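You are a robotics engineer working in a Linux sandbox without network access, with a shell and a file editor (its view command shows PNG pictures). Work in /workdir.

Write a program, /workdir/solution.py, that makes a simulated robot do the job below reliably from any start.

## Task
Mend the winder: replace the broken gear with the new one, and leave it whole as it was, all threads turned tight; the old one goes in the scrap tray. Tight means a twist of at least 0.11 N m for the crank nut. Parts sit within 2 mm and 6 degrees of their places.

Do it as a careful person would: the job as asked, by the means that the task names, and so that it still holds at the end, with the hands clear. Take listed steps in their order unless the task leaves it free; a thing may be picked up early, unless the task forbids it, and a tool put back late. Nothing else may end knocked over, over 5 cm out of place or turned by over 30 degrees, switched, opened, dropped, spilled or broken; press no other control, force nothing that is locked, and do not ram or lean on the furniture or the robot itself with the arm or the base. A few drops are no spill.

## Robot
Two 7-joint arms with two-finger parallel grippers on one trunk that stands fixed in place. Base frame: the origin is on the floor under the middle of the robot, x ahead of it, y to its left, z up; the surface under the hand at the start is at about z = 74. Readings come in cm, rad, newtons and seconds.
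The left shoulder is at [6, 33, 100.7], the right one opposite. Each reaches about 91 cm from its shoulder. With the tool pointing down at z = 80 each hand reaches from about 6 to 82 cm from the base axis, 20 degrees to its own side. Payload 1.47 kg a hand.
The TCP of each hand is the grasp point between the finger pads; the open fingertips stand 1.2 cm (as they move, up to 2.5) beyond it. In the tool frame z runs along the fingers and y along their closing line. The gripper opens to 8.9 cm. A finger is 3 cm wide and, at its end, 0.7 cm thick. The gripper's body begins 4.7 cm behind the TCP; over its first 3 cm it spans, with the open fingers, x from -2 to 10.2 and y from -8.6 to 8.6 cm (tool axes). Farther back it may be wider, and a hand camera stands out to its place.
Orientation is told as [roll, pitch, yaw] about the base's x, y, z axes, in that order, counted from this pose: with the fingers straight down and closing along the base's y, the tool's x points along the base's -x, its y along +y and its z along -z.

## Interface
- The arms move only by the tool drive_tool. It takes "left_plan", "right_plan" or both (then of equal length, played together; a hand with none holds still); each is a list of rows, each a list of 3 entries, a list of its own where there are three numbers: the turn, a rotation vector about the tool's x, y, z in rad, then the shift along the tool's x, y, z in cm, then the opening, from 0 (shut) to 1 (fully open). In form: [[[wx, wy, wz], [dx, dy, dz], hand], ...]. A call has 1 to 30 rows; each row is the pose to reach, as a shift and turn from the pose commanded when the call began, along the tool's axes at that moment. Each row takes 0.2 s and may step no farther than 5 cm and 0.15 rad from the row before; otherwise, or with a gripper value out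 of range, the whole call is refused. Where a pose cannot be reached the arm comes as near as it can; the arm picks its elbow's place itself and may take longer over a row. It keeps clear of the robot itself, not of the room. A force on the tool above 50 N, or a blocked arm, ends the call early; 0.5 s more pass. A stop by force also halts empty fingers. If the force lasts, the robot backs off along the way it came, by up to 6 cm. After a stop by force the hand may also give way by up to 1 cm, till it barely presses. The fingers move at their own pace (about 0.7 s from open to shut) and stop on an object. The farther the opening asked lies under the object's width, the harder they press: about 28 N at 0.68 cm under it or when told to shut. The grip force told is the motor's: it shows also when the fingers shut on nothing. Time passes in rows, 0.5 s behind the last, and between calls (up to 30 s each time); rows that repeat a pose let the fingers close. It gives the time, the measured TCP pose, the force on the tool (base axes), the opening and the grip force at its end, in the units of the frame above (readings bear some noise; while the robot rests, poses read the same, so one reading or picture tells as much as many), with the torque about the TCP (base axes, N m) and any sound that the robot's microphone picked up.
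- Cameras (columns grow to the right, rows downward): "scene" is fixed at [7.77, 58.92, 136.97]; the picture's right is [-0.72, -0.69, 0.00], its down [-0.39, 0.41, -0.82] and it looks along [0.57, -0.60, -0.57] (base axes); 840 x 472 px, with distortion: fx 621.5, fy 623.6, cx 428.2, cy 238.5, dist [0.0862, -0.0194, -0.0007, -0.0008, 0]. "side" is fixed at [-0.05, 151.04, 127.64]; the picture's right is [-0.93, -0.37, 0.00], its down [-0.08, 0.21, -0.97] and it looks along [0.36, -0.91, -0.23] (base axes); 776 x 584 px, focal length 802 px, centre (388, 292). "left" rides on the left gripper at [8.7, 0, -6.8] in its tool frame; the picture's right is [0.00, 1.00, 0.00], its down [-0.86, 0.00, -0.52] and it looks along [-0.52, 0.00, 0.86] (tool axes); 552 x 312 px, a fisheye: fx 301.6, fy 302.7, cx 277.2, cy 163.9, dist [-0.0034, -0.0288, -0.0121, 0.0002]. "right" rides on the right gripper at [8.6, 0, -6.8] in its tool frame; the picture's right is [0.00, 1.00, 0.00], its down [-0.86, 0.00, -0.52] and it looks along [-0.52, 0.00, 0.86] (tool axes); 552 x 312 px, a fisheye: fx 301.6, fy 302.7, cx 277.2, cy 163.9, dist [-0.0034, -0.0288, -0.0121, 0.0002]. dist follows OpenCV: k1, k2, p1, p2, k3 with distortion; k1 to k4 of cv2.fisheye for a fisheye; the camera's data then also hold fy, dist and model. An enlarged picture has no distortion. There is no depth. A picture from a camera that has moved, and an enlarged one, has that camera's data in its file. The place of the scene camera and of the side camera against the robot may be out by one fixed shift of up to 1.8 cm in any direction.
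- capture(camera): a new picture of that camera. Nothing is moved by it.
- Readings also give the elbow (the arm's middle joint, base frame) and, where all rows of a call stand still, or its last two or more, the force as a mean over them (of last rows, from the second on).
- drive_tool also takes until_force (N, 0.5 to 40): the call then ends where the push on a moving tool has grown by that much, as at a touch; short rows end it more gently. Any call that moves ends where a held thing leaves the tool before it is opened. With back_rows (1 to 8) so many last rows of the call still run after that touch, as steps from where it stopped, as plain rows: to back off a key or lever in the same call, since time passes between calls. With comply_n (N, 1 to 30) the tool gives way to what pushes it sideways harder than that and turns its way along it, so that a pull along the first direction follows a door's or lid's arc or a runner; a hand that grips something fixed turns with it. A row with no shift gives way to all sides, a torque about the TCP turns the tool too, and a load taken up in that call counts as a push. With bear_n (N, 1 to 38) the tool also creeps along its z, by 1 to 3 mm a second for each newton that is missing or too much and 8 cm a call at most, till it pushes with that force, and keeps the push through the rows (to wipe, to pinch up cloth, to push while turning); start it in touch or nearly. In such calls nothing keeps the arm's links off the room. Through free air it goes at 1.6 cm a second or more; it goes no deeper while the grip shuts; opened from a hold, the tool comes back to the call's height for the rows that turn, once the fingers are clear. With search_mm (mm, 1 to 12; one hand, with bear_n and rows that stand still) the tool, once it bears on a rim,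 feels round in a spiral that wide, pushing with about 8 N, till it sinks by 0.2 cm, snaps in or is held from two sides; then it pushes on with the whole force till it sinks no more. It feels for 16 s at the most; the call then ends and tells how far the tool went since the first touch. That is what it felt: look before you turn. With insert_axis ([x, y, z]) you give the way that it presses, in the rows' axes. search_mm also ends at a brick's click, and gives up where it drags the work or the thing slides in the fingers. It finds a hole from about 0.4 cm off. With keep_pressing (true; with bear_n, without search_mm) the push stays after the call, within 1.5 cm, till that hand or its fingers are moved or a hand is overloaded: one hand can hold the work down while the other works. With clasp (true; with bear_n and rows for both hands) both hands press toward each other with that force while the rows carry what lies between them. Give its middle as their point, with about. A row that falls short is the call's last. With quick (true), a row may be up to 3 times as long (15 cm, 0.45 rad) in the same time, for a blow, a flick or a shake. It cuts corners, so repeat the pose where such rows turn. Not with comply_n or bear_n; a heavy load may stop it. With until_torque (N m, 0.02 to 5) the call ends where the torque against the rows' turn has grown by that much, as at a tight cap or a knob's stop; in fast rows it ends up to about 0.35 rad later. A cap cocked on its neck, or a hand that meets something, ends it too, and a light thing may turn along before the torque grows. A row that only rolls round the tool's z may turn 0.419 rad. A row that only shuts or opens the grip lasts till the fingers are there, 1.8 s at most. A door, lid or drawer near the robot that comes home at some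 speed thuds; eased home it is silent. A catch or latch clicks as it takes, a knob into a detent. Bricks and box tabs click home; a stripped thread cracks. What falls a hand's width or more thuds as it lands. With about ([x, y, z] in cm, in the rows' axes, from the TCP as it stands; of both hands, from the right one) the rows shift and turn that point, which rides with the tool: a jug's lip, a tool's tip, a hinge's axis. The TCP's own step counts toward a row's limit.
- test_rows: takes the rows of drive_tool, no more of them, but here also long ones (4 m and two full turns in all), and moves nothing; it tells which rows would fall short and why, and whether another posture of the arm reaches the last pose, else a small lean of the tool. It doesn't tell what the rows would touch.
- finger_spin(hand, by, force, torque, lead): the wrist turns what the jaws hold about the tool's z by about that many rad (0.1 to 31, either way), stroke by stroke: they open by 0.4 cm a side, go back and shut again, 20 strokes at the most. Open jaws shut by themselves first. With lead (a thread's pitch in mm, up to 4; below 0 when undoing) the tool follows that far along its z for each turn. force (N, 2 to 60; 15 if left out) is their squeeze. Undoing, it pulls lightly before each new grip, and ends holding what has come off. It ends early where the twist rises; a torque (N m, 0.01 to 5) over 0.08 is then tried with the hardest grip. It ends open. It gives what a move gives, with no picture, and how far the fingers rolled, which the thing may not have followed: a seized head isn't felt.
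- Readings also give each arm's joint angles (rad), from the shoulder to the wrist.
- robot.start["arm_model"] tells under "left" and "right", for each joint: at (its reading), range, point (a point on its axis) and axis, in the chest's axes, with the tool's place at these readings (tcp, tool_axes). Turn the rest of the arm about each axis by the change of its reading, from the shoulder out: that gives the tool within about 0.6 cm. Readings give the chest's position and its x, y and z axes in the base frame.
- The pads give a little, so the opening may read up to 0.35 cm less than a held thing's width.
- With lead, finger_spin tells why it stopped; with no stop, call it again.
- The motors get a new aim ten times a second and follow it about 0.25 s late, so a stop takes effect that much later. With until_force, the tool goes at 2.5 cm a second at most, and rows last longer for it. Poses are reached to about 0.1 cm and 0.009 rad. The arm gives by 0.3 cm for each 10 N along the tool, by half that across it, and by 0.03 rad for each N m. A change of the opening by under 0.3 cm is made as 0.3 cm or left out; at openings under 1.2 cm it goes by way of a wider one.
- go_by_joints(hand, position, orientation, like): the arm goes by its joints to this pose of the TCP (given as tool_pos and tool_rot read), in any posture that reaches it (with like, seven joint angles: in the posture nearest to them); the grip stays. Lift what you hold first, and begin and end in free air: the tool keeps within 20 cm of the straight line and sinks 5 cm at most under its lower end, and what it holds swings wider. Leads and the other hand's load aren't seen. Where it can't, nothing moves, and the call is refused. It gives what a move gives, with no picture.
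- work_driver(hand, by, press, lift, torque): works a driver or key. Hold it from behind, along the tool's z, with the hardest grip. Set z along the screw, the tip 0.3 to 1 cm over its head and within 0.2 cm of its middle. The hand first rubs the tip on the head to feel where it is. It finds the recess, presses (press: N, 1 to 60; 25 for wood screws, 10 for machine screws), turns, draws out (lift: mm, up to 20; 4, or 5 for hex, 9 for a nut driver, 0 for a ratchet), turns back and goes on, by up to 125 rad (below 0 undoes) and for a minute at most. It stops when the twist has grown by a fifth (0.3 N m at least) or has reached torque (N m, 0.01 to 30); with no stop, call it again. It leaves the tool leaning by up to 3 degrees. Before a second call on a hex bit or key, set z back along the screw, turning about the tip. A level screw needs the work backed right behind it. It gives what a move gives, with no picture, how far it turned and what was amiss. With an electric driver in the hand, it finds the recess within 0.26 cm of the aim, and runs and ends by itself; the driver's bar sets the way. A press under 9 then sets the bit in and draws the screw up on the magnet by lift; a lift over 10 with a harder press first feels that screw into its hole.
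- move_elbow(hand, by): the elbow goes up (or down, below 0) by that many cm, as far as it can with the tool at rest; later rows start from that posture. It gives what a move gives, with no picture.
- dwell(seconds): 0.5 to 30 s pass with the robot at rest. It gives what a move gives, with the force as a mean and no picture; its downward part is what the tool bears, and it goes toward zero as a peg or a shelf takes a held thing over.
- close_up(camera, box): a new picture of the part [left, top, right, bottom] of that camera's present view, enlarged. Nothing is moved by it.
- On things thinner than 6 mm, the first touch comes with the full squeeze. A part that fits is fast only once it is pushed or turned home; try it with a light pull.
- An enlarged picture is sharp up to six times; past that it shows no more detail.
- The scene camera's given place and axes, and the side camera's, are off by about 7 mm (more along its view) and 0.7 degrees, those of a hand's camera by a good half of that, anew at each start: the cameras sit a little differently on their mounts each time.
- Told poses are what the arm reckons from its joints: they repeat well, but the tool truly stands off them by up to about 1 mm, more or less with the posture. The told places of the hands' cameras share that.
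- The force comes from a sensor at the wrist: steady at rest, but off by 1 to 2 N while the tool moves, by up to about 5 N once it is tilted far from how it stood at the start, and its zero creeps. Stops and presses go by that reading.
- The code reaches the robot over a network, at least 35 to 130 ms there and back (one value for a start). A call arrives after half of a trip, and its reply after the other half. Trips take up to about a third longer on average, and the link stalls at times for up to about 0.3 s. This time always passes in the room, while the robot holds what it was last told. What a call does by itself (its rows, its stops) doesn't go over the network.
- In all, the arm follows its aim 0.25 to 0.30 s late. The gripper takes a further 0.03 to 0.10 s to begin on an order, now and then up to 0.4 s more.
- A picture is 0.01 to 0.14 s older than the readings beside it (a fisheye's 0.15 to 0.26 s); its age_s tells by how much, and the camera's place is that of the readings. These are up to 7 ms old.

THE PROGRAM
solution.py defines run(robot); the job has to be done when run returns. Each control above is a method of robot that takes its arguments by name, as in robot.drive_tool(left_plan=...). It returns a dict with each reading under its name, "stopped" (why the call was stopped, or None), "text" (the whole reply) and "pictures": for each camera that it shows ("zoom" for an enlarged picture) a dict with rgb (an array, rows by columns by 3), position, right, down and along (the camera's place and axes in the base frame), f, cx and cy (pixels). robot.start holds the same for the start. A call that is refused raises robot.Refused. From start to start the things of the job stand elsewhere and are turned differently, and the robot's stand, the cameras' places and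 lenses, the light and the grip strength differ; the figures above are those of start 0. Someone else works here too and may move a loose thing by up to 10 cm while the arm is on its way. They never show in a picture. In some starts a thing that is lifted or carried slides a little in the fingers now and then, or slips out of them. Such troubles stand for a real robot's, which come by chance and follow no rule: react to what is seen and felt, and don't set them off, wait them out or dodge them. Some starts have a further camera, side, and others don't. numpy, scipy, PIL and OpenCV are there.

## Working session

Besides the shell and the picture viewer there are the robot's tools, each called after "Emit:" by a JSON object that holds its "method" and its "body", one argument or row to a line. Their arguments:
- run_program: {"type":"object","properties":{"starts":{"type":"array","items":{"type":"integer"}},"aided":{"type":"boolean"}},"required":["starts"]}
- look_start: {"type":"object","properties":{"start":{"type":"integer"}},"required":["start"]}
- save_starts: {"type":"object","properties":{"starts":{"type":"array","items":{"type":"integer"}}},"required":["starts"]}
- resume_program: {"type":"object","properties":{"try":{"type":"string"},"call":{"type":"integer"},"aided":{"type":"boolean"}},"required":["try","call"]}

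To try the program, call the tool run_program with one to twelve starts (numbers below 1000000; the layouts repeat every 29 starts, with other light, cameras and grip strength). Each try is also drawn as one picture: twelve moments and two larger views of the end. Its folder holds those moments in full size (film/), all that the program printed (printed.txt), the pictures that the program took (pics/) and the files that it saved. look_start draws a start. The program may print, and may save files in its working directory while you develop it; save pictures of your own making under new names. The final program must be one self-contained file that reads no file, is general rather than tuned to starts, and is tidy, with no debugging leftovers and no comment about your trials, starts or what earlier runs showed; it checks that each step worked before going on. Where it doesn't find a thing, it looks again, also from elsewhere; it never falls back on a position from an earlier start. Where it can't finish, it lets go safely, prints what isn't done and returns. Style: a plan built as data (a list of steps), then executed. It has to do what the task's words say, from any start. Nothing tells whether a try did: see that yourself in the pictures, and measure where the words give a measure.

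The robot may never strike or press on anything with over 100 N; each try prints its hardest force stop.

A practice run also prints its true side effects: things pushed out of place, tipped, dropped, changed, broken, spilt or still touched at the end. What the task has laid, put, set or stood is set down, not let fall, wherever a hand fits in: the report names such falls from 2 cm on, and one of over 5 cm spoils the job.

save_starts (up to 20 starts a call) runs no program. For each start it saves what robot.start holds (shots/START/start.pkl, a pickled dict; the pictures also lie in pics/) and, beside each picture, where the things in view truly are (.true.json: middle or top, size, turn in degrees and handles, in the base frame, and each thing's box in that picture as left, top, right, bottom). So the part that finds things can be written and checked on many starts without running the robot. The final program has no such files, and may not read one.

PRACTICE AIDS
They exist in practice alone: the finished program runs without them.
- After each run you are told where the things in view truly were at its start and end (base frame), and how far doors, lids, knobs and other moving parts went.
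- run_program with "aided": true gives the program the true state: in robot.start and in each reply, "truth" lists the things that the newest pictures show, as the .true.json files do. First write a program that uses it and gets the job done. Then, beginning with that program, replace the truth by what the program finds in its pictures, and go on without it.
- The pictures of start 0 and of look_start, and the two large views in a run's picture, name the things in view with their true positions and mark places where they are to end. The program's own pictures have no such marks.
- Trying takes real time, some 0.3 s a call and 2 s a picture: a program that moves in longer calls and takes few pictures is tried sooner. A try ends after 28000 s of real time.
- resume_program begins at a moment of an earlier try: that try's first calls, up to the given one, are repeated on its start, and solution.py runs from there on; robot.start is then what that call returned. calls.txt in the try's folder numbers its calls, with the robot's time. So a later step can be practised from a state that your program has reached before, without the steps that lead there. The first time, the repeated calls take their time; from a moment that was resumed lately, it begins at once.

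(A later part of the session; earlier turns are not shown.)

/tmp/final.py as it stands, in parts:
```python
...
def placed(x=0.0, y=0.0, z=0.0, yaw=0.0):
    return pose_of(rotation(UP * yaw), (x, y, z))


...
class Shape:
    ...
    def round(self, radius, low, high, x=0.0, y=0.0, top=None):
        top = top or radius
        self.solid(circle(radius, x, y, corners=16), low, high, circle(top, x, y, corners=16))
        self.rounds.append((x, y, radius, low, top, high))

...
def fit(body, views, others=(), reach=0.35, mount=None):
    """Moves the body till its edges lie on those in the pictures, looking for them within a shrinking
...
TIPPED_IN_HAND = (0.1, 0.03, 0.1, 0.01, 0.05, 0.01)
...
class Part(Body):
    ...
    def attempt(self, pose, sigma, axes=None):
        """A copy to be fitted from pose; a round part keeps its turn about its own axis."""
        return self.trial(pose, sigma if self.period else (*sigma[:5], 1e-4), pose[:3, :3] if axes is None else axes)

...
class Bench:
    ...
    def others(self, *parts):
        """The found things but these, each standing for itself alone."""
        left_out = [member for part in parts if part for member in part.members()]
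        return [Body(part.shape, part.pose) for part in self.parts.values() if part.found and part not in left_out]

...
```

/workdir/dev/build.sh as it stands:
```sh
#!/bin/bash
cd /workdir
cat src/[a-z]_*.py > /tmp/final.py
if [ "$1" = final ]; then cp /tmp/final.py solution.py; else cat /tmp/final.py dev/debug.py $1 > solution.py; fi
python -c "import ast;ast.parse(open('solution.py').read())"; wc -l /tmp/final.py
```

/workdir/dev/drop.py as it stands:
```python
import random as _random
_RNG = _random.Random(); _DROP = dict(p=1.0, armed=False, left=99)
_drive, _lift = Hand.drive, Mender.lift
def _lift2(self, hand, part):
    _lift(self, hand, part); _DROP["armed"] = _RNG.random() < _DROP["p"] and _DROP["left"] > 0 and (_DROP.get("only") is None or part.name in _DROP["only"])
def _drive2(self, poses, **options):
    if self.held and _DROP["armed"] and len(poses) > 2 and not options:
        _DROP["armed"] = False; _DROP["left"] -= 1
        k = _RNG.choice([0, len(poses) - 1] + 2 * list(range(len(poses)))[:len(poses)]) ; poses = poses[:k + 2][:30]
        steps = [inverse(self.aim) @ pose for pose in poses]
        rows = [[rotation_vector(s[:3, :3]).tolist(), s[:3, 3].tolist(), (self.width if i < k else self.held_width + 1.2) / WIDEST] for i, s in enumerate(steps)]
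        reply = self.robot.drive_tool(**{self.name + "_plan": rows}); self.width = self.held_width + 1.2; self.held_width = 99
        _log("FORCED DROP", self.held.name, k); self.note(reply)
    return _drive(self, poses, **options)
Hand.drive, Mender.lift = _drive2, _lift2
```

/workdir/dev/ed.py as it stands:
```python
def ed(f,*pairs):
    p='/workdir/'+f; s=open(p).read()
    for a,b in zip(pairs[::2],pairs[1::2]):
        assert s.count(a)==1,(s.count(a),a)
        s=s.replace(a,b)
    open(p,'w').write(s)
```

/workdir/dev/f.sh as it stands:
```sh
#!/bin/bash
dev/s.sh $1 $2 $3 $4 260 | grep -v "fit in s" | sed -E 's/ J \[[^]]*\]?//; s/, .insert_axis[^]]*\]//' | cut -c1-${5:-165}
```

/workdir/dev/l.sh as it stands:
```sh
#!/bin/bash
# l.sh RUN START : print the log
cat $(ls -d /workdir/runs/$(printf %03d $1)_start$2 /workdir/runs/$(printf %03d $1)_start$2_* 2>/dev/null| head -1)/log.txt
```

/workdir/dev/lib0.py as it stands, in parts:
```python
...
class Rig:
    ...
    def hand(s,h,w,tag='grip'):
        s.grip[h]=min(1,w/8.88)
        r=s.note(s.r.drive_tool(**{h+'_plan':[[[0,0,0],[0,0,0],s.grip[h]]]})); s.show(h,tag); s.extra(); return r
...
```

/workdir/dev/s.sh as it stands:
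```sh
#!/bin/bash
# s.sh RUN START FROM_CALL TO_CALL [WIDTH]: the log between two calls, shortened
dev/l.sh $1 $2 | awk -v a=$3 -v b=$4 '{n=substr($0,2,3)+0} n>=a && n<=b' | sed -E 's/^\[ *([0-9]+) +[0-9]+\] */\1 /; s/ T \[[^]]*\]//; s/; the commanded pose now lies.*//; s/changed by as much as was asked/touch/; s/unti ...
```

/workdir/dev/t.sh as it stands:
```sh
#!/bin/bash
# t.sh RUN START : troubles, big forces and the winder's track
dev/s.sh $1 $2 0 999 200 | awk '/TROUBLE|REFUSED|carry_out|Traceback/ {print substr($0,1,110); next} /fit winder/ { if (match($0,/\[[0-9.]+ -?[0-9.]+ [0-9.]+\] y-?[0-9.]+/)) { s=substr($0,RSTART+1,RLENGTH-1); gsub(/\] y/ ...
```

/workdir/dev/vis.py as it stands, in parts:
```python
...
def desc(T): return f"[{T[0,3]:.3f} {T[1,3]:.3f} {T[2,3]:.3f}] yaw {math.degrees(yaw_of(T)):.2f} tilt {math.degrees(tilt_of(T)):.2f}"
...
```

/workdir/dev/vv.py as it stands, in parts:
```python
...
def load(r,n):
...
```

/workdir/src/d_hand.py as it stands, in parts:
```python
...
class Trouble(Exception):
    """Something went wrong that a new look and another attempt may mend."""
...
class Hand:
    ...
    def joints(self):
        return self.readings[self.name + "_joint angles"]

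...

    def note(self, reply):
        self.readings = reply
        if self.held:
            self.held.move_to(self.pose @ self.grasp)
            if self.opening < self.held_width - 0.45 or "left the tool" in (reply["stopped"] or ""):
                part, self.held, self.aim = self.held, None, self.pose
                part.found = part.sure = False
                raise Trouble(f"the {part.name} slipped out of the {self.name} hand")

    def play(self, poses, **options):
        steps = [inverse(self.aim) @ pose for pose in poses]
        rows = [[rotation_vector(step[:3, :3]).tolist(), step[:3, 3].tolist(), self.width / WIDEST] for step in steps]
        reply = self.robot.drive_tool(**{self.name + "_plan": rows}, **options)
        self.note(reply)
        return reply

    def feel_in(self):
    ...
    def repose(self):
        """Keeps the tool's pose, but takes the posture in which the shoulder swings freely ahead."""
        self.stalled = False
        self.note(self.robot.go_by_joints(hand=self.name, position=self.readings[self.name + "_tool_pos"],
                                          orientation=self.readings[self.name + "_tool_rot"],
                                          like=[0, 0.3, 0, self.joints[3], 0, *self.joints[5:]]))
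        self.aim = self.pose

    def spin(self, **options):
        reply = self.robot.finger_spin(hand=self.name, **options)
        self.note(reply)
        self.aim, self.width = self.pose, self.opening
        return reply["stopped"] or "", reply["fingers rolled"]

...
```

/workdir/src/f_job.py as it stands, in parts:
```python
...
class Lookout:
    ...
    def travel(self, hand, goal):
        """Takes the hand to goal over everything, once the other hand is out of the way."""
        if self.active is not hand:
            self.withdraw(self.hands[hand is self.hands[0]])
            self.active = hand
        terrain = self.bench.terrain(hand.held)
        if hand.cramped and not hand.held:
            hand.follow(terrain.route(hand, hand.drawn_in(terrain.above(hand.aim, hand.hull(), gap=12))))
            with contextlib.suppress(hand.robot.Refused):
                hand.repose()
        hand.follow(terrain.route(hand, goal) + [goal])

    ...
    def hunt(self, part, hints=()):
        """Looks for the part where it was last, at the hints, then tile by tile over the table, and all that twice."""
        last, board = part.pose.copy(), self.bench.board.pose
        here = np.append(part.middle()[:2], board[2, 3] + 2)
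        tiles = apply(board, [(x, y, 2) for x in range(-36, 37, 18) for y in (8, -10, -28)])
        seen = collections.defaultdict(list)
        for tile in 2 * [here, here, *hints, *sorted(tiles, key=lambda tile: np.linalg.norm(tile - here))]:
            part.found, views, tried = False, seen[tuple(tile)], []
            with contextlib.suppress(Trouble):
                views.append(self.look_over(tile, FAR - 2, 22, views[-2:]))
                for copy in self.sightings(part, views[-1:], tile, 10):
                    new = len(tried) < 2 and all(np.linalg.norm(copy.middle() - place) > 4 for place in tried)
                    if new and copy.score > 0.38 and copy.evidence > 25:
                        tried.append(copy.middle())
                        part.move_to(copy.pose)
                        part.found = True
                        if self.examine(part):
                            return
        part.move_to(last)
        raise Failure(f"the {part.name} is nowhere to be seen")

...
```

View /tmp/a.png

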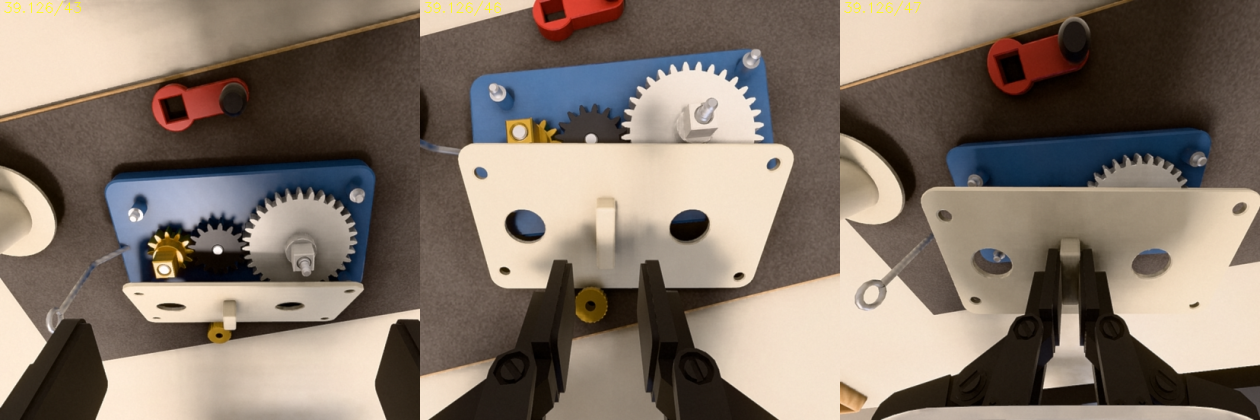

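```bash
cd /workdir; dev/f.sh 39 135 62 88; python dev/vv.py 39.135 3 420 $(dev/l.sh 39 135 | awk '{n=substr($0,2,3)+0} n>=66 && n<=88' | grep -o 'v\[[0-9]*' | tr -d 'v[' | uniq | head -6)
```

```text
62 fit nut v[15] (False,) score 0.89 n302 flat [50.60 3.78 74.81] y-26.5 t0.0 0.2s
62 = nut [50.60 3.78 74.81] y-26.5 t0.0 seat [10.78 -5.33  0.  ]
62 = nut [50.60 3.78 74.81] y-26.5 t0.0 seat [10.78 -5.33  0.  ]
62 carry_out  crank
62 review crank
62 = crank [61.34 4.62 78.58] y-65.7 t0.0 seat [ 0. -0.  0.]
62 choose_grasp crank 
62 approach left crank 
63 . l 11  -> [62.65, 1.86, 85.84] [0.0, 0.005, 1.995] F [-0.1, 0.4, 0.1] o 3.35  
64 fit winder v[16] (False,) score 0.67 n1027 flat [61.34 4.63 74.82] y-65.5 t0.0 0.6s
65 . l 1  -> [62.67, 1.82, 84.85] [0.0, 0.005, 1.995] F [-0.2, 0.3, 0.2] o 3.35  
66 . l 10 {'uf': 5} -> [62.63, 1.85, 81.31] [0.007, -0.002, 2.004] F [-0.1, 0.4, 0.1] o 3.35  
67 . l 1  -> [62.63, 1.81, 81.35] [0.002, -0.007, 2.004] F [0.0, -0.2, 0.8] o 1.81  
67 lift left crank
68 . l 9 {'uf': 9} -> [62.61, 1.79, 84.82] [0.002, -0.007, 2.004] F [0.0, 0.6, -0.2] o 1.59  
68 park left
68 lay left 
69 . l 10  -> [69.35, 13.14, 79.34] [-0.005, 0.005, 1.499] F [-0.6, 1.0, 4.0] o 1.59  
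69 see_held left
70 = crank [69.60 16.32 75.92] y-94.1 t1.7 seat [14.32 -2.69  0.03]
71 . l 1  -> [69.32, 13.11, 79.44] [0.002, 0.031, 1.498] F [-0.2, 0.4, 0.0] o 1.59  
72 . l 2 {'uf': 4} -> [69.33, 13.17, 79.29] [-0.002, 0.035, 1.497] F [-0.2, 0.3, 0.4] o 1.59 row 2: F touch
72 TROUBLE something is in the way of the crank
72 recover crank
72 lift left crank
73 . l 3 {'uf': 9} -> [69.31, 13.19, 80.29] [0.0, 0.035, 1.497] F [-0.2, 0.6, -0.3] o 1.59  
73 park left
73 lay left 
74 . l 3  -> [69.26, 13.22, 79.87] [-0.002, 0.035, 1.497] F [-0.3, 0.5, -0.2] o 1.59  
74 see_held left
75 = crank [69.49 16.29 76.36] y-94.1 t0.1 seat [14.23 -2.25  0.  ]
76 . l 1  -> [69.25, 13.21, 79.85] [0.0, 0.035, 1.497] F [-0.3, 0.4, -0.3] o 1.59  
77 . l 3 {'uf': 4} -> [69.29, 13.17, 79.31] [0.0, 0.035, 1.497] F [0.0, 0.5, 0.3] o 1.59 row 3: F touch
77 TROUBLE something is in the way of the crank
77 set_down left
78 . l 12 {'uf': 3} -> [69.29, 13.17, 79.31] [0.0, 0.035, 1.497] F [0.1, 0.4, 0.3] o 1.59 row 3: F touch
78 release left crank
79 . l 1  -> [69.29, 13.17, 79.3] [0.0, 0.035, 1.497] F [-0.1, 0.6, 0.1] o 3.4  
80 . l 5  -> [69.31, 13.2, 83.79] [-0.002, 0.035, 1.497] F [-0.2, 0.6, -0.2] o 3.4  
80 = crank [69.51 16.24 75.80] y-94.1 t0.0 seat [14.2  -2.81  0.  ]
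81 . l 6  -> [69.26, 13.21, 89.8] [-0.002, 0.035, 1.497] F [-0.1, 0.4, -0.2] o 3.4  
81 review crank
81 locate crank
81 hunt crank
82 . l 5  -> [69.15, 8.74, 93.24] [-0.004, 0.007, 1.497] F [-0.2, 0.5, 0.1] o 3.4  
83 . l 1  -> [69.15, 8.74, 93.22] [-0.004, 0.007, 1.497] F [-0.2, 0.4, 0.0] o 8.88  
84 sight crank v[19] [69.51 14.55 76.01] 10s 0.79 [69.42 16.03 75.16] y-93.2 t0.7 next 0.59/t34 0.59/t29 0.52/t170 0.51/t155 0.
84 examine crank
85 . l 4  -> [69.36, 11.52, 89.57] [0.004, -0.004, 1.496] F [-0.2, 0.4, -0.2] o 8.88  
87 . l 13  -> [72.14, 13.44, 89.56] [0.004, -0.003, 2.802] F [-0.1, 0.4, -0.3] o 8.88  
88 sight crank v[20, 21] [69.42 14.33 77.28] 21s 0.74 [69.44 16.25 74.85] y-93.0 t1.7 next 0.25/t171 0.25/t138
88 fit crank v[20, 21] (False,) score 0.68 n726 flat [69.43 16.23 74.81] y-93.5 t0.0 0.3s
88 = crank [69.43 16.23 74.81] y-93.5 t0.0 seat [14.15 -3.8   0.  ]
88 = crank [69.43 16.23 74.81] y-93.5 t0.0 seat [14.15 -3.8   0.  ]
88 carry_out  guard
88 review guard
88 = guard [61.34 4.62 77.87] y-65.5 t0.0 seat [ 0. -0.  0.]
88 choose_grasp guard 
88 approach left guard 
```

View /tmp/a.png

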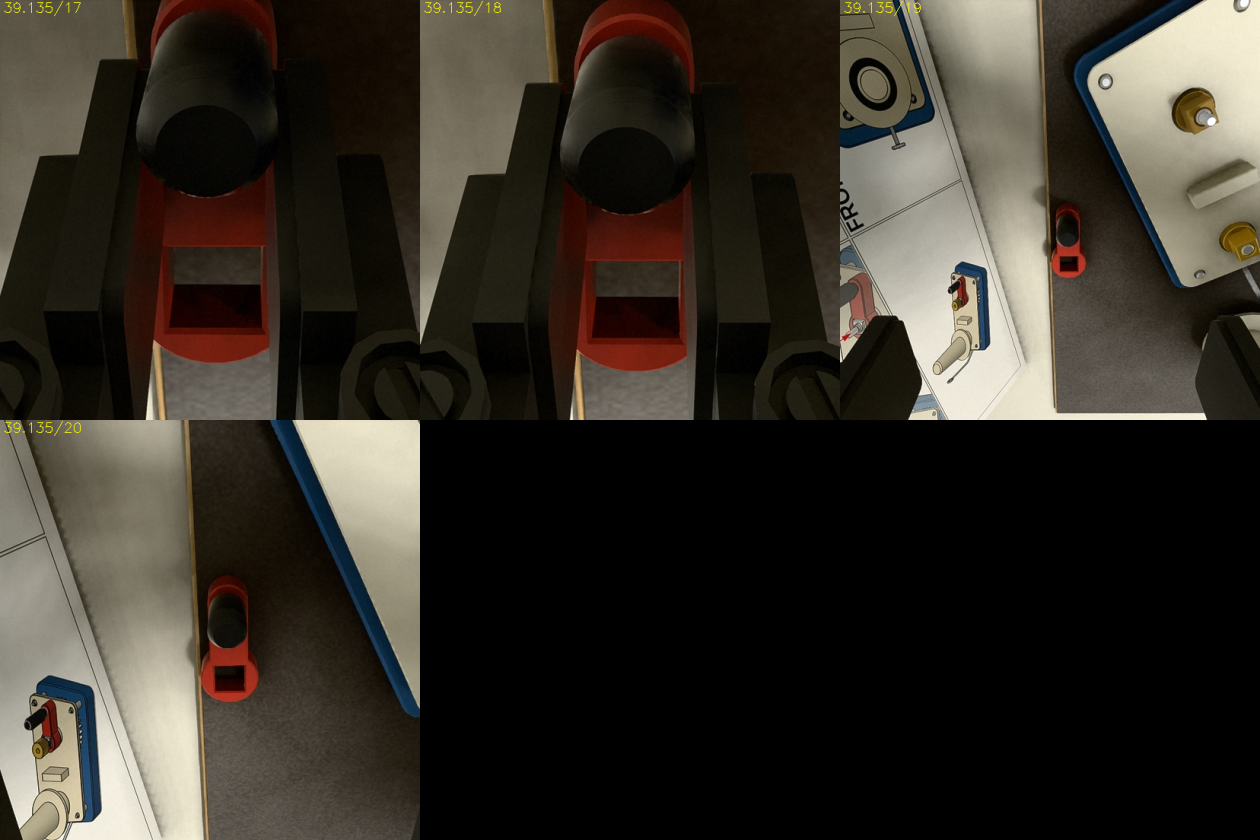

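```bash
cd /workdir; dev/s.sh 39 135 70 70 | head -30 | cut -c1-90 | paste - - | head -5; python - <<'EOF'
exec(open('/workdir/dev/vv.py').read().split("if __name__")[0])
for n in (17,18):
    v=load('39.135',n); part=v.bench.parts['crank']; tool=v.d['tool']; o=v.bench.others(part); print(desc(part.pose))
    for slide in (0,.4,.8,1.2,1.6,2.0,2.4):
        c=fit(part.attempt(tool@placed(z=slide)@inverse(tool)@part.pose,TIPPED_IN_HAND,tool[:3,:3]),[v],o); print(n,slide,round(c.score,2),c.seen,desc(c.pose))
EOF
```

```text
70 fit in see_held v[17] score 0.14 n79 [69.58 16.21 76.53] y-94.2 t0.4	70 fit in see_held v[17] score 0.41 n100 [69.59 16.16 76.06] y-94.0 t0.4
70 fit in see_held v[17] score 0.38 n106 [69.59 16.28 75.82] y-94.1 t0.4	70 fit in see_held v[17] score 0.45 n124 [69.57 16.16 75.44] y-94.1 t0.4
70 fit in see_held v[17] score 0.33 n80 [69.61 16.25 76.58] y-93.6 t2.2	70 fit in see_held v[17] score 0.44 n117 [69.58 16.10 76.11] y-93.9 t1.2
70 fit in see_held v[17] score 0.57 n121 [69.60 16.32 75.92] y-94.1 t1.7	70 fit in see_held v[17] score 0.51 n129 [69.57 16.20 75.40] y-94.0 t1.1
70 = crank [69.60 16.32 75.92] y-94.1 t1.7 seat [14.32 -2.69  0.03]	
[69.585 16.217 76.563] yaw -94.11 tilt 0.41
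17 0 0.33 80 [69.608 16.254 76.579] yaw -93.60 tilt 2.22
17 0.4 0.44 117 [69.582 16.099 76.112] yaw -93.92 tilt 1.16
17 0.8 0.57 121 [69.596 16.323 75.919] yaw -94.09 tilt 1.74
17 1.2 0.51 129 [69.573 16.203 75.405] yaw -94.00 tilt 1.09
17 1.6 0.55 147 [69.582 16.188 75.059] yaw -94.17 tilt 1.46
17 2.0 0.45 155 [69.585 16.221 74.559] yaw -94.27 tilt 2.50
17 2.4 0.45 159 [69.596 16.238 74.234] yaw -94.16 tilt 2.17
[69.494 16.300 76.355] yaw -94.21 tilt 0.08
18 0 0.6 121 [69.491 16.293 76.360] yaw -94.07 tilt 0.06
18 0.4 0.54 169 [69.469 16.237 75.914] yaw -94.50 tilt 0.53
18 0.8 0.58 161 [69.469 16.131 75.507] yaw -94.23 tilt 0.13
18 1.2 0.48 177 [69.482 16.230 75.180] yaw -94.49 tilt 1.44
18 1.6 0.38 192 [69.491 16.257 74.723] yaw -94.21 tilt 0.15
18 2.0 0.43 205 [69.506 16.383 74.468] yaw -94.14 tilt 0.22
18 2.4 0.32 189 [69.495 16.274 74.000] yaw -94.35 tilt 0.66
```

```bash
cd /workdir; grep -h "REFUSED" runs/0[23]*/log.txt | cut -c13-170 | sed -E 's/[0-9.]+/N/g' | sort | uniq -c; grep -h "TROUBLE" runs/03[239]*/log.txt | sed -E 's/.*TROUBLE//' | sort | uniq -c | sort -rn; grep -n "Refused" src/*.py
```

```text
      3      REFUSED go_by_joints it found no way there; nothing moved
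      6     REFUSED go_by_joints it found no way there; nothing moved
      3    REFUSED go_by_joints it found no way there; nothing moved
     10  no hand can stand the nut up
      3  the guard slipped out of the left hand
      2  the nut slipped out of the left hand
      2  something is in the way of the crank
      1  the winder is not where it was
      1  the nut is not where it was
      1  the new gear slipped out of the left hand
      1  the guard is not where it was
      1  the cone slipped out of the left hand
      1  the cone does not go home
src/f_job.py:31:            with contextlib.suppress(hand.robot.Refused):
src/f_job.py:714:    except (Failure, Trouble, robot.Refused) as reason:
```

```bash
cd /workdir; cat > /tmp/e.py <<'EOF'
exec(open('dev/ed.py').read())
ed('src/d_hand.py',
'''    def note(self, reply):
        self.readings = reply
        if self.held:
''','''    def use(self, control, **arguments):
        """Calls one of the robot's controls, and sees from its reply whether the held part is still there."""
        try:
            reply = self.readings = control(**arguments)
        except self.robot.Refused as refusal:
            raise Trouble(f"the {self.name} arm refused a move ({refusal})") from refusal
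        if self.held:
''',
'''                raise Trouble(f"the {part.name} slipped out of the {self.name} hand")
''','''                raise Trouble(f"the {part.name} slipped out of the {self.name} hand")
        return reply
''',
'''        reply = self.robot.drive_tool(**{self.name + "_plan": rows}, **options)
        self.note(reply)
        return reply
''','''        return self.use(self.robot.drive_tool, **{self.name + "_plan": rows}, **options)
''',
'''        self.note(self.robot.go_by_joints(hand=self.name, position=self.readings[self.name + "_tool_pos"],
                                          orientation=self.readings[self.name + "_tool_rot"],
                                          like=[0, 0.3, 0, self.joints[3], 0, *self.joints[5:]]))
        self.aim = self.pose
''','''        with contextlib.suppress(Trouble):
            self.use(self.robot.go_by_joints, hand=self.name, position=self.readings[self.name + "_tool_pos"],
                     orientation=self.readings[self.name + "_tool_rot"],
                     like=[0, 0.3, 0, self.joints[3], 0, *self.joints[5:]])
            self.aim = self.pose
''',
'''        """Keeps the tool's pose, but takes the posture in which the shoulder swings freely ahead."""''',
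'''        """Keeps the tool's pose, but takes the posture in which the shoulder swings freely ahead, if it can."""''',
'''        reply = self.robot.finger_spin(hand=self.name, **options)
        self.note(reply)
''','''        reply = self.use(self.robot.finger_spin, hand=self.name, **options)
''')
ed('src/f_job.py',
'''            with contextlib.suppress(hand.robot.Refused):
                hand.repose()
''','''            hand.repose()
''',
'''    except (Failure, Trouble, robot.Refused) as reason:''','''    except Exception as reason:''')
EOF
python /tmp/e.py; grep -n "\.note(" src/*.py dev/debug.py dev/drop.py; dev/build.sh
```

```text
dev/drop.py:13:        _log("FORCED DROP", self.held.name, k); self.note(reply)
1804 /tmp/final.py
```

Emit:
{"method": "run_program", "body": {
  "starts": [136,137,138,139,140,141,142,143,144,145,146,147]
}}

```text
start 136: the program ran to its end; ended at 1037 s after 280 calls; force stops 0; side effects: none; picture: runs/040_start136/film.png
truly, at the start (base frame, cm): winder base middle [64.9, 11.8, 80.1], turned -85.0 degrees; new gear middle [75.9, -13.5, 76.4], turned 77.0 degrees; gear guard middle [65.0, 10.7, 78.8], turned -85.0 degrees; winder crank middle [65.5, 5.1, 80.7], turned -85.0 degrees; winding cone middle [64.4, 16.4, 83.3], turned -85.0 degrees; crank nut middle [65.3, 6.9, 80.9], turned -85.0 degrees; broken gear middle [65.3, 6.9, 78.3], turned -85.0 degrees; scrap tray top [61.4, -8.7, 75.2], turned -80.0 degrees; scrap tray middle [61.4, -8.7, 75.8], turned -170.0 degrees; winder parts board middle [65.0, 14.2, 74.4], turned -91.0 degrees
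truly, at the end (base frame, cm): winder base middle [64.9, 11.7, 80.1], turned -85.0 degrees; new gear middle [65.3, 6.9, 78.3], turned 97.0 degrees; gear guard middle [64.9, 10.6, 78.8], turned -85.0 degrees; winder crank middle [65.5, 5.1, 80.7], turned -83.0 degrees; winding cone middle [64.4, 16.4, 83.3], turned -89.0 degrees; crank nut middle [65.3, 6.8, 80.9], turned 90.0 degrees; broken gear middle [61.3, -8.8, 76.8], turned -85.0 degrees; scrap tray top [61.4, -8.7, 75.2], turned -80.0 degrees; lavender soap middle [62.0, 70.0, 75.0], turned -95.0 degrees; winder parts board middle [65.0, 14.2, 74.4], turned -91.0 degrees; cedar ring middle [63.0, 78.0, 74.8], turned 90.0 degrees
the broken gear slipped out of the left hand; looking again
the cone does not go home; looking again
calls 280 pictures 61 t 1037 real 2203

start 137: the program ran to its end; ended at 1066 s after 309 calls; force stops 0; side effects: none; picture: runs/040_start137/film.png
truly, at the start (base frame, cm): winder base middle [63.0, 22.0, 80.1], turned -99.0 degrees; new gear middle [73.9, -17.7, 76.4], turned -13.0 degrees; gear guard middle [62.8, 20.9, 78.8], turned -99.0 degrees; winder crank middle [62.0, 15.4, 80.7], turned -99.0 degrees; winding cone middle [63.7, 26.7, 83.3], turned -99.0 degrees; crank nut middle [62.3, 17.2, 80.9], turned -99.0 degrees; broken gear middle [62.3, 17.2, 78.3], turned -99.0 degrees; scrap tray top [63.0, 0.3, 75.2], turned 86.0 degrees; scrap tray middle [63.0, 0.3, 75.8], turned -4.0 degrees; winder parts board middle [62.7, 12.6, 74.4], turned -90.0 degrees
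truly, at the end (base frame, cm): winder base middle [62.8, 21.9, 80.1], turned -100.0 degrees; new gear middle [61.9, 17.1, 78.3], turned -9.0 degrees; gear guard middle [62.6, 20.8, 78.8], turned -100.0 degrees; winder crank middle [61.6, 15.3, 80.7], turned -99.0 degrees; winding cone middle [63.6, 26.6, 83.3], turned -100.0 degrees; crank nut middle [61.9, 17.1, 80.9], turned -98.0 degrees; broken gear middle [63.0, 0.2, 76.8], turned -100.0 degrees; scrap tray top [63.0, 0.3, 75.2], turned 86.0 degrees; lavender soap middle [62.0, 65.0, 75.0], turned -95.0 degrees; folded jumper middle [45.4, 80.5, 78.3], turned -89.0 degrees; cedar ring middle [63.0, 73.0, 74.8], turned 90.0 degrees; folded jumper middle [46.0, 81.3, 75.8], turned -91.0 degrees; winder parts board middle [62.7, 12.6, 74.4], turned -90.0 degrees; woollens tray middle [43.5, 83.5, 75.1], turned -90.0 degrees
the crank slipped out of the left hand; looking again
calls 309 pictures 72 t 1066 real 1928

start 138: the program ran to its end; ended at 815 s after 224 calls; force stops 0; side effects: none; picture: runs/040_start138/film.png
truly, at the start (base frame, cm): winder base middle [64.3, 9.9, 80.1], turned -103.0 degrees; new gear middle [68.6, -23.2, 76.4], turned 152.0 degrees; gear guard middle [64.1, 8.8, 78.8], turned -103.0 degrees; winder crank middle [62.8, 3.4, 80.7], turned -103.0 degrees; winding cone middle [65.4, 14.5, 83.3], turned -103.0 degrees; crank nut middle [63.2, 5.1, 80.9], turned -103.0 degrees; broken gear middle [63.2, 5.1, 78.3], turned -103.0 degrees; scrap tray top [55.0, -13.7, 75.2], turned -7.0 degrees; scrap tray middle [55.0, -13.7, 75.8], turned -97.0 degrees; winder parts board middle [62.9, 6.7, 74.4], turned -97.0 degrees
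truly, at the end (base frame, cm): winder base middle [64.3, 9.9, 80.1], turned -104.0 degrees; new gear middle [63.1, 5.2, 78.3], turned 167.0 degrees; gear guard middle [64.0, 8.8, 78.8], turned -104.0 degrees; winder crank middle [62.7, 3.4, 80.7], turned -103.0 degrees; winding cone middle [65.4, 14.5, 83.3], turned -104.0 degrees; crank nut middle [63.1, 5.1, 80.9], turned -97.0 degrees; broken gear middle [55.1, -13.7, 76.8], turned -103.0 degrees; scrap tray top [55.0, -13.7, 75.2], turned -7.0 degrees; lavender soap middle [62.0, 60.0, 75.0], turned -95.0 degrees; folded jumper middle [45.4, 75.5, 78.3], turned -89.0 degrees; cedar ring middle [63.0, 68.0, 74.8], turned 90.0 degrees; folded jumper middle [46.0, 76.3, 75.8], turned -91.0 degrees; scrap tray middle [55.0, -13.7, 75.8], turned -97.0 degrees; woollens tray middle [43.5, 78.5, 75.1], turned -90.0 degrees
calls 224 pictures 53 t 815 real 1568

start 139: the program ran to its end; ended at 780 s after 211 calls; force stops 0; side effects: none; picture: runs/040_start139/film.png
truly, at the start (base frame, cm): winder base middle [59.5, 20.6, 80.1], turned -80.0 degrees; new gear middle [67.4, -10.1, 76.4], turned 32.0 degrees; gear guard middle [59.7, 19.5, 78.8], turned -80.0 degrees; winder crank middle [60.6, 13.9, 80.7], turned -80.0 degrees; winding cone middle [58.7, 25.2, 83.3], turned -80.0 degrees; crank nut middle [60.3, 15.7, 80.9], turned -80.0 degrees; broken gear middle [60.3, 15.7, 78.3], turned -80.0 degrees; scrap tray top [48.6, -4.2, 75.2], turned -109.0 degrees; scrap tray middle [48.6, -4.2, 75.8], turned 161.0 degrees; winder parts board middle [58.8, 9.1, 74.4], turned -92.0 degrees; lavender soap middle [57.0, 65.0, 75.0], turned -95.0 degrees; cedar ring middle [58.0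, 73.0, 74.8], turned 90.0 degrees; folded jumper middle [40.4, 80.5, 78.3], turned -89.0 degrees; folded jumper middle [41.0, 81.3, 75.8], turned -91.0 degrees
truly, at the end (base frame, cm): winder base middle [59.5, 20.6, 80.1], turned -80.0 degrees; new gear middle [60.3, 15.8, 78.3], turned 10.0 degrees; gear guard middle [59.7, 19.5, 78.8], turned -80.0 degrees; winder crank middle [60.7, 14.0, 80.7], turned -80.0 degrees; winding cone middle [58.7, 25.3, 83.3], turned -81.0 degrees; crank nut middle [60.4, 15.8, 80.9], turned -74.0 degrees; broken gear middle [48.6, -4.1, 76.8], turned -80.0 degrees; scrap tray top [48.6, -4.2, 75.2], turned -109.0 degrees; lavender soap middle [57.0, 65.0, 75.0], turned -95.0 degrees; cedar ring middle [58.0, 73.0, 74.8], turned 90.0 degrees; folded jumper middle [40.4, 80.5, 78.3], turned -89.0 degrees; folded jumper middle [41.0, 81.3, 75.8], turned -91.0 degrees
calls 211 pictures 49 t 780 real 1592

start 140: the program ran to its end; ended at 795 s after 222 calls; force stops 0; side effects: none; picture: runs/040_start140/film.png
truly, at the start (base frame, cm): winder base middle [55.9, 8.8, 80.1], turned -97.0 degrees; new gear middle [61.8, -19.8, 76.4], turned 36.0 degrees; gear guard middle [55.8, 7.7, 78.8], turned -97.0 degrees; winder crank middle [55.1, 2.1, 80.7], turned -97.0 degrees; winding cone middle [56.5, 13.5, 83.3], turned -97.0 degrees; crank nut middle [55.3, 3.9, 80.9], turned -97.0 degrees; broken gear middle [55.3, 3.9, 78.3], turned -97.0 degrees; scrap tray top [47.9, -11.6, 75.2], turned -96.0 degrees; scrap tray middle [47.9, -11.6, 75.8], turned 174.0 degrees; winder parts board middle [57.9, 0.3, 74.4], turned -89.0 degrees; lavender soap middle [57.0, 55.0, 75.0], turned -95.0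 degrees
truly, at the end (base frame, cm): winder base middle [55.9, 8.9, 80.1], turned -97.0 degrees; new gear middle [55.3, 3.9, 78.3], turned 83.0 degrees; gear guard middle [55.8, 7.7, 78.8], turned -97.0 degrees; winder crank middle [55.0, 2.2, 80.7], turned -97.0 degrees; winding cone middle [56.5, 13.5, 83.3], turned -97.0 degrees; crank nut middle [55.3, 4.0, 80.9], turned -91.0 degrees; broken gear middle [48.0, -11.6, 76.8], turned -97.0 degrees; scrap tray top [47.9, -11.6, 75.2], turned -96.0 degrees; lavender soap middle [57.0, 55.0, 75.0], turned -95.0 degrees; folded jumper middle [40.4, 70.5, 78.3], turned -89.0 degrees; cedar ring middle [58.0, 63.0, 74.8], turned 90.0 degrees; folded jumper middle [41.0, 71.3, 75.8], turned -91.0 degrees; woollens tray middle [38.5, 73.5, 75.1], turned -90.0 degrees; scrap tray middle [47.9, -11.6, 75.8], turned 174.0 degrees
calls 222 pictures 52 t 795 real 1486

start 141: the program ran to its end; ended at 814 s after 227 calls; force stops 0; side effects: none; picture: runs/040_start141/film.png
truly, at the start (base frame, cm): winder base middle [54.4, 1.0, 80.1], turned -75.0 degrees; new gear middle [69.8, -21.3, 76.4], turned -128.0 degrees; gear guard middle [54.6, -0.1, 78.8], turned -75.0 degrees; winder crank middle [56.1, -5.5, 80.7], turned -75.0 degrees; winding cone middle [53.2, 5.5, 83.3], turned -75.0 degrees; crank nut middle [55.6, -3.8, 80.9], turned -75.0 degrees; broken gear middle [55.6, -3.8, 78.3], turned -75.0 degrees; scrap tray top [54.0, -18.4, 75.2], turned 4.0 degrees; winder parts board middle [58.0, 3.2, 74.4], turned -86.0 degrees; scrap tray middle [54.0, -18.4, 75.8], turned -86.0 degrees
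truly, at the end (base frame, cm): winder base middle [54.4, 1.1, 80.1], turned -75.0 degrees; new gear middle [55.6, -3.7, 78.3], turned -165.0 degrees; gear guard middle [54.6, 0.0, 78.8], turned -75.0 degrees; winder crank middle [56.1, -5.4, 80.7], turned -75.0 degrees; winding cone middle [53.2, 5.6, 83.3], turned -76.0 degrees; crank nut middle [55.6, -3.7, 80.9], turned 156.0 degrees; broken gear middle [54.0, -18.4, 76.8], turned -75.0 degrees; scrap tray top [54.0, -18.3, 75.2], turned 4.0 degrees; lavender soap middle [57.0, 65.0, 75.0], turned -95.0 degrees; scrap tray middle [54.0, -18.3, 75.8], turned -86.0 degrees; cedar ring middle [58.0, 73.0, 74.8], turned 90.0 degrees; folded jumper middle [40.4, 80.5, 78.3], turned -89.0 degrees; folded jumper middle [41.0, 81.3, 75.8], turned -91.0 degrees
calls 227 pictures 53 t 814 real 1527

start 142: the program ran to its end; ended at 840 s after 241 calls; force stops 0; side effects: none; picture: runs/040_start142/film.png
truly, at the start (base frame, cm): winder base middle [60.0, 21.3, 80.1], turned -86.0 degrees; new gear middle [70.9, -16.3, 76.3], turned 176.0 degrees; spindle pinion middle [59.6, 26.0, 78.3], turned -86.0 degrees; gear guard middle [60.0, 20.2, 78.8], turned -86.0 degrees; winder crank middle [60.5, 14.6, 80.7], turned -86.0 degrees; winding cone middle [59.6, 26.0, 83.3], turned -86.0 degrees; crank nut middle [60.3, 16.4, 80.9], turned -86.0 degrees; broken gear middle [60.3, 16.4, 78.3], turned -86.0 degrees; scrap tray top [65.7, 0.9, 75.2], turned 78.0 degrees; winder parts board middle [59.1, 12.5, 74.4], turned -93.0 degrees; scrap tray middle [65.7, 0.9, 75.8], turned -12.0 degrees
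truly, at the end (base frame, cm): winder base middle [59.9, 21.3, 80.1], turned -86.0 degrees; new gear middle [60.3, 16.4, 78.3], turned -176.0 degrees; spindle pinion middle [59.6, 25.9, 78.3], turned -84.0 degrees; gear guard middle [60.1, 20.1, 78.8], turned -86.0 degrees; winder crank middle [60.5, 14.6, 80.7], turned -86.0 degrees; winding cone middle [59.6, 25.9, 83.3], turned -84.0 degrees; crank nut middle [60.3, 16.4, 80.9], turned 119.0 degrees; broken gear middle [65.8, 0.9, 76.8], turned -85.0 degrees; scrap tray top [65.7, 0.9, 75.2], turned 78.0 degrees; lavender soap middle [57.0, 70.0, 75.0], turned -95.0 degrees; cedar ring middle [58.0, 78.0, 74.8], turned 90.0 degrees; winder parts board middle [59.1, 12.5, 74.4], turned -93.0 degrees
calls 241 pictures 55 t 840 real 1540

start 143: the program ran to its end; ended at 915 s after 255 calls; force stops 0; side effects: none; picture: runs/040_start143/film.png
truly, at the start (base frame, cm): winder base middle [72.1, 13.9, 80.1], turned -99.0 degrees; new gear middle [78.8, -11.1, 76.4], turned 92.0 degrees; gear guard middle [71.9, 12.8, 78.8], turned -99.0 degrees; winder crank middle [71.0, 7.2, 80.7], turned -99.0 degrees; winding cone middle [72.8, 18.5, 83.3], turned -99.0 degrees; crank nut middle [71.3, 9.0, 80.9], turned -99.0 degrees; broken gear middle [71.3, 9.0, 78.3], turned -99.0 degrees; scrap tray top [62.6, -6.2, 75.2], turned -1.0 degrees; scrap tray middle [62.6, -6.2, 75.8], turned -91.0 degrees; winder parts board middle [68.3, 14.9, 74.4], turned -91.0 degrees
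truly, at the end (base frame, cm): winder base middle [72.1, 13.9, 80.1], turned -99.0 degrees; new gear middle [71.3, 9.0, 78.3], turned 80.0 degrees; gear guard middle [71.9, 12.8, 78.8], turned -99.0 degrees; winder crank middle [71.0, 7.2, 80.7], turned -100.0 degrees; winding cone middle [72.8, 18.5, 83.3], turned -99.0 degrees; crank nut middle [71.3, 9.0, 80.9], turned 72.0 degrees; broken gear middle [62.6, -6.2, 76.8], turned -99.0 degrees; scrap tray top [62.6, -6.2, 75.2], turned -1.0 degrees; lavender soap middle [67.0, 70.0, 75.0], turned -95.0 degrees
calls 255 pictures 57 t 915 real 1625

start 144: the program ran to its end; ended at 828 s after 228 calls; force stops 0; side effects: none; picture: runs/040_start144/film.png
truly, at the start (base frame, cm): winder base middle [58.6, 3.5, 80.1], turned -87.0 degrees; new gear middle [64.9, -16.4, 76.4], turned 70.0 degrees; gear guard middle [58.6, 2.4, 78.8], turned -87.0 degrees; winder crank middle [58.9, -3.2, 80.7], turned -87.0 degrees; winding cone middle [58.3, 8.2, 83.3], turned -87.0 degrees; crank nut middle [58.8, -1.4, 80.9], turned -87.0 degrees; broken gear middle [58.8, -1.4, 78.3], turned -87.0 degrees; scrap tray top [50.7, -14.1, 75.2], turned -7.0 degrees; scrap tray middle [50.7, -14.1, 75.8], turned -97.0 degrees; winder parts board middle [58.5, 6.3, 74.4], turned -97.0 degrees
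truly, at the end (base frame, cm): winder base middle [58.6, 3.6, 80.1], turned -87.0 degrees; new gear middle [58.9, -1.4, 78.3], turned 93.0 degrees; gear guard middle [58.6, 2.5, 78.8], turned -87.0 degrees; winder crank middle [58.9, -3.2, 80.7], turned -87.0 degrees; winding cone middle [58.3, 8.3, 83.3], turned -88.0 degrees; crank nut middle [58.8, -1.4, 80.9], turned -80.0 degrees; broken gear middle [50.7, -14.2, 76.8], turned -86.0 degrees; scrap tray top [50.7, -14.1, 75.2], turned -7.0 degrees; lavender soap middle [57.0, 65.0, 75.0], turned -95.0 degrees; scrap tray middle [50.7, -14.1, 75.8], turned -97.0 degrees; cedar ring middle [58.0, 73.0, 74.8], turned 90.0 degrees; folded jumper middle [40.4, 80.5, 78.3], turned -89.0 degrees; folded jumper middle [41.0, 81.3, 75.8], turned -91.0 degrees
calls 228 pictures 54 t 828 real 1565

start 145: the program ran to its end; ended at 762 s after 215 calls; force stops 0; side effects: none; picture: runs/040_start145/film.png
truly, at the start (base frame, cm): winder base middle [60.4, 18.5, 80.1], turned -119.0 degrees; new gear middle [64.1, -11.7, 76.4], turned -112.0 degrees; gear guard middle [59.8, 17.5, 78.8], turned -119.0 degrees; winder crank middle [57.0, 12.6, 80.7], turned -119.0 degrees; winding cone middle [62.6, 22.5, 83.3], turned -119.0 degrees; crank nut middle [57.9, 14.2, 80.9], turned -119.0 degrees; broken gear middle [57.9, 14.2, 78.3], turned -119.0 degrees; scrap tray top [52.2, -2.5, 75.2], turned -4.0 degrees; scrap tray middle [52.2, -2.5, 75.8], turned -94.0 degrees; winder parts board middle [58.9, 18.3, 74.4], turned -94.0 degrees
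truly, at the end (base frame, cm): winder base middle [60.3, 18.4, 80.1], turned -120.0 degrees; new gear middle [57.8, 14.2, 78.3], turned -121.0 degrees; gear guard middle [59.7, 17.5, 78.8], turned -120.0 degrees; winder crank middle [56.9, 12.6, 80.7], turned -121.0 degrees; winding cone middle [62.6, 22.5, 83.3], turned -120.0 degrees; crank nut middle [57.8, 14.2, 80.9], turned -126.0 degrees; broken gear middle [52.2, -2.5, 76.8], turned -119.0 degrees; scrap tray top [52.2, -2.5, 75.2], turned -4.0 degrees; lavender soap middle [57.0, 70.0, 75.0], turned -95.0 degrees; winder parts board middle [58.9, 18.3, 74.4], turned -94.0 degrees; cedar ring middle [58.0, 78.0, 74.8], turned 90.0 degrees
calls 215 pictures 50 t 762 real 1511

start 146: the program ran to its end; ended at 1302 s after 398 calls; force stops 0; side effects: none; picture: runs/040_start146/film.png
truly, at the start (base frame, cm): winder base middle [63.8, 19.9, 80.1], turned -93.0 degrees; new gear middle [71.1, -14.5, 76.4], turned 44.0 degrees; gear guard middle [63.7, 18.8, 78.8], turned -93.0 degrees; winder crank middle [63.4, 13.2, 80.7], turned -93.0 degrees; winding cone middle [64.0, 24.6, 83.3], turned -93.0 degrees; crank nut middle [63.5, 15.0, 80.9], turned -93.0 degrees; broken gear middle [63.5, 15.0, 78.3], turned -93.0 degrees; scrap tray top [52.7, -1.8, 75.2], turned 9.0 degrees; scrap tray middle [52.7, -1.8, 75.8], turned -81.0 degrees; winder parts board middle [59.4, 18.7, 74.4], turned -90.0 degrees
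truly, at the end (base frame, cm): winder base middle [63.6, 19.9, 80.1], turned -94.0 degrees; new gear middle [63.3, 15.0, 78.3], turned 88.0 degrees; gear guard middle [63.6, 18.8, 78.8], turned -94.0 degrees; winder crank middle [63.3, 13.1, 80.7], turned -92.0 degrees; winding cone middle [63.9, 24.5, 83.3], turned 101.0 degrees; crank nut middle [63.3, 14.9, 80.9], turned 17.0 degrees; broken gear middle [52.9, -1.7, 76.8], turned -94.0 degrees; scrap tray top [52.7, -1.8, 75.2], turned 9.0 degrees; lavender soap middle [57.0, 70.0, 75.0], turned -95.0 degrees; winder parts board middle [59.4, 18.7, 74.4], turned -90.0 degrees; cedar ring middle [58.0, 78.0, 74.8], turned 90.0 degrees
the nut slipped out of the left hand; looking again
the left arm fell short; looking again
the left arm fell short; looking again
calls 398 pictures 102 t 1302 real 2215

start 147: the program ran to its end; ended at 912 s after 244 calls; force stops 0; side effects: none; picture: runs/040_start147/film.png
truly, at the start (base frame, cm): winder base middle [55.1, 20.2, 80.1], turned -91.0 degrees; new gear middle [69.5, -6.9, 76.4], turned 95.0 degrees; gear guard middle [55.1, 19.0, 78.8], turned -91.0 degrees; winder crank middle [55.0, 13.4, 80.7], turned -91.0 degrees; winding cone middle [55.2, 24.8, 83.3], turned -91.0 degrees; crank nut middle [55.0, 15.2, 80.9], turned -91.0 degrees; broken gear middle [55.0, 15.2, 78.3], turned -91.0 degrees; scrap tray top [56.0, 0.2, 75.2], turned 71.0 degrees; scrap tray middle [56.0, 0.2, 75.8], turned -19.0 degrees; winder parts board middle [58.3, 11.6, 74.4], turned -89.0 degrees; lavender soap middle [57.0, 65.0, 75.0], turned -95.0 degrees; cedar ring middle [58.0, 73.0, 74.8], turned 90.0 degrees
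truly, at the end (base frame, cm): winder base middle [55.0, 20.2, 80.1], turned -91.0 degrees; new gear middle [54.9, 15.3, 78.3], turned 91.0 degrees; gear guard middle [55.1, 19.1, 78.8], turned -91.0 degrees; winder crank middle [54.9, 13.5, 80.7], turned -89.0 degrees; winding cone middle [55.1, 24.9, 83.3], turned -93.0 degrees; crank nut middle [54.9, 15.3, 80.9], turned -159.0 degrees; broken gear middle [56.0, 0.3, 76.8], turned -91.0 degrees; scrap tray top [56.0, 0.3, 75.2], turned 71.0 degrees; lavender soap middle [57.0, 65.0, 75.0], turned -95.0 degrees; cedar ring middle [58.0, 73.0, 74.8], turned 90.0 degrees; folded jumper middle [40.4, 80.5, 78.3], turned -89.0 degrees; folded jumper middle [41.0, 81.3, 75.8], turned -91.0 degrees; winder parts board middle [58.3, 11.6, 74.4], turned -89.0 degrees
the guard slipped out of the left hand; looking again
calls 244 pictures 56 t 912 real 1713
```

```bash
cd /workdir; dev/t.sh 40 136 | tail -8; dev/t.sh 40 146 | grep -v "fit winder"; n=$(dev/t.sh 40 136 | grep "carry_out  cone" | sed -n 2p | cut -d' ' -f1); dev/f.sh 40 136 $((n+5)) $((n+32)) 150 | grep -v "^[0-9]* [a-z_]* \(left\|cone\)"
```

```text
115 carry_out  new gear
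146 carry_out  guard
166 carry_out  crank
185 carry_out  nut
209 carry_out  cone
246 TROUBLE the cone does not go home
275 carry_out  crank
275 carry_out  cone
24 carry_out  cone
40 carry_out  nut
66 carry_out  crank
81 carry_out  guard
97 carry_out  broken gear
113 carry_out  winder
115 carry_out  new gear
160 carry_out  guard
177 carry_out  crank
194 carry_out  nut
201 TROUBLE the nut slipped out of the left hand
239 carry_out  cone
247 TROUBLE the left arm fell short
249 TROUBLE the cone slipped out of the left hand
355 TROUBLE the left arm fell short
356 TROUBLE there is no room for the cone
357 TROUBLE the left arm fell short
393 carry_out  crank
393 carry_out  cone
214 . l 10 {'uf': 5} -> [60.01, 28.34, 82.64] [-0.001, 0.002, 1.661] F [0.7, -0.8, 0.1] o 5.95  
215 . l 1  -> [60.01, 28.34, 82.67] [-0.003, 0.002, 1.661] F [0.5, -1.0, 0.1] o 3.6  
216 . l 3 {'uf': 9} -> [59.97, 28.31, 83.72] [-0.004, 0.004, 1.661] F [0.7, -1.0, -0.7] o 3.6  
217 . l 15  -> [64.5, 16.46, 88.68] [0.002, 0.0, 1.662] F [0.6, -1.1, -0.5] o 3.6  
218 fit winder v[50] (False,) score 0.76 n514 flat [65.27 6.97 74.80] y-84.8 t0.0 0.7s
218 = cone [64.48 16.45 80.82] y-84.8 t0.2 seat [0.09 2.24 0.  ]
219 . l 3 {'uf': 3} -> [64.46, 16.48, 88.14] [0.002, 0.001, 1.662] F [0.3, -1.2, -0.2] o 3.6  
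220 . l 15 {'uf': 3} -> [64.44, 16.5, 86.89] [0.002, 0.001, 1.662] F [0.6, -1.2, 0.3] o 3.53 row 12: F touch
221 . l 1 {'bear_n': 5, 'search_mm': 2} -> [64.41, 16.44, 86.89] [-0.005, 0.003, 1.651] F [2.6, -0.4, 4.7] o 3.53  the left tool went si
222 . l 7 {'uf': 3} -> [64.31, 16.37, 86.9] [-0.014, -0.002, 1.66] F [2.5, -0.9, -0.1] o 3.53 row 3: F touch
223 . l 1 {'bear_n': 5, 'search_mm': 2} -> [64.3, 16.44, 86.9] [-0.01, 0.005, 1.654] F [2.9, -1.4, 4.8] o 3.53  the left tool went since 
224 . l 7 {'uf': 3} -> [64.27, 16.48, 86.91] [-0.014, 0.005, 1.661] F [2.7, -0.3, 0.4] o 3.53 row 3: F touch
225 . l 5 {'uf': 9} -> [64.11, 16.49, 88.64] [0.0, 0.005, 1.661] F [0.2, -0.9, -0.5] o 3.53  
226 . l 10  -> [64.28, 16.54, 88.65] [0.005, 0.002, 1.154] F [0.6, -0.9, -0.3] o 3.53  
227 fit winder v[51] (False,) score 0.71 n786 flat [65.29 6.95 74.80] y-84.8 t0.0 0.8s
227 = cone [64.52 17.18 79.58] y-83.9 t9.9 seat [0.7  1.   0.17]
228 . l 3  -> [64.69, 17.28, 89.9] [0.009, 0.175, 1.147] F [0.4, -1.0, -0.4] o 3.53  
229 . l 1  -> [64.72, 17.3, 89.89] [0.009, 0.173, 1.148] F [0.5, -0.9, -0.7] o 3.53  
230 fit winder v[52] (False,) score 0.69 n783 flat [65.28 6.93 74.81] y-84.9 t0.0 0.7s
230 = cone [64.29 16.53 80.87] y-84.3 t0.4 seat [0.14 2.28 0.01]
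231 . l 3 {'uf': 3} -> [64.71, 17.25, 89.31] [0.005, 0.173, 1.141] F [0.3, -0.8, -0.4] o 3.53  
232 . l 15 {'uf': 3} -> [64.81, 17.28, 88.46] [0.005, 0.173, 1.141] F [0.7, -0.5, 0.2] o 3.53 row 9: F touch
233 . l 1 {'bear_n': 5, 'search_mm': 2} -> [64.81, 17.44, 88.22] [0.002, 0.172, 1.114] F [1.4, -0.4, 5.2] o 3.53  the left tool went sinc
234 . l 8 {'uf': 3} -> [64.75, 17.46, 88.22] [0.002, 0.173, 1.131] F [0.3, -0.3, 1.4] o 3.53 row 3: F touch
235 . l 1 {'bear_n': 5, 'search_mm': 2} -> [64.71, 17.46, 88.17] [0.0, 0.178, 1.114] F [0.2, -0.3, 6.0] o 3.56  the left tool went since 
236 . l 8 {'uf': 3} -> [64.71, 17.46, 88.17] [0.003, 0.176, 1.133] F [1.0, -0.2, 1.3] o 3.56 row 3: F touch
237 . l 5 {'uf': 9} -> [64.64, 17.54, 89.81] [0.003, 0.176, 1.131] F [0.9, -0.6, -0.5] o 3.56  
238 . l 10  -> [65.16, 17.06, 89.85] [0.007, 0.174, 0.628] F [0.6, -0.2, -0.5] o 3.47  
239 fit winder v[53] (False,) score 0.67 n1019 flat [65.27 6.96 74.80] y-84.8 t0.0 0.8s
239 = cone [64.40 16.58 80.83] y-174.0 t0.3 seat [0.08 2.25 0.  ]
240 . l 3 {'uf': 3} -> [65.14, 17.05, 89.28] [0.009, 0.176, 0.628] F [0.8, -0.3, 0.2] o 3.47  
241 . l 15 {'uf': 3} -> [65.19, 17.04, 88.52] [0.007, 0.174, 0.628] F [0.8, 0.0, 0.6] o 3.47 row 8: F touch
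```

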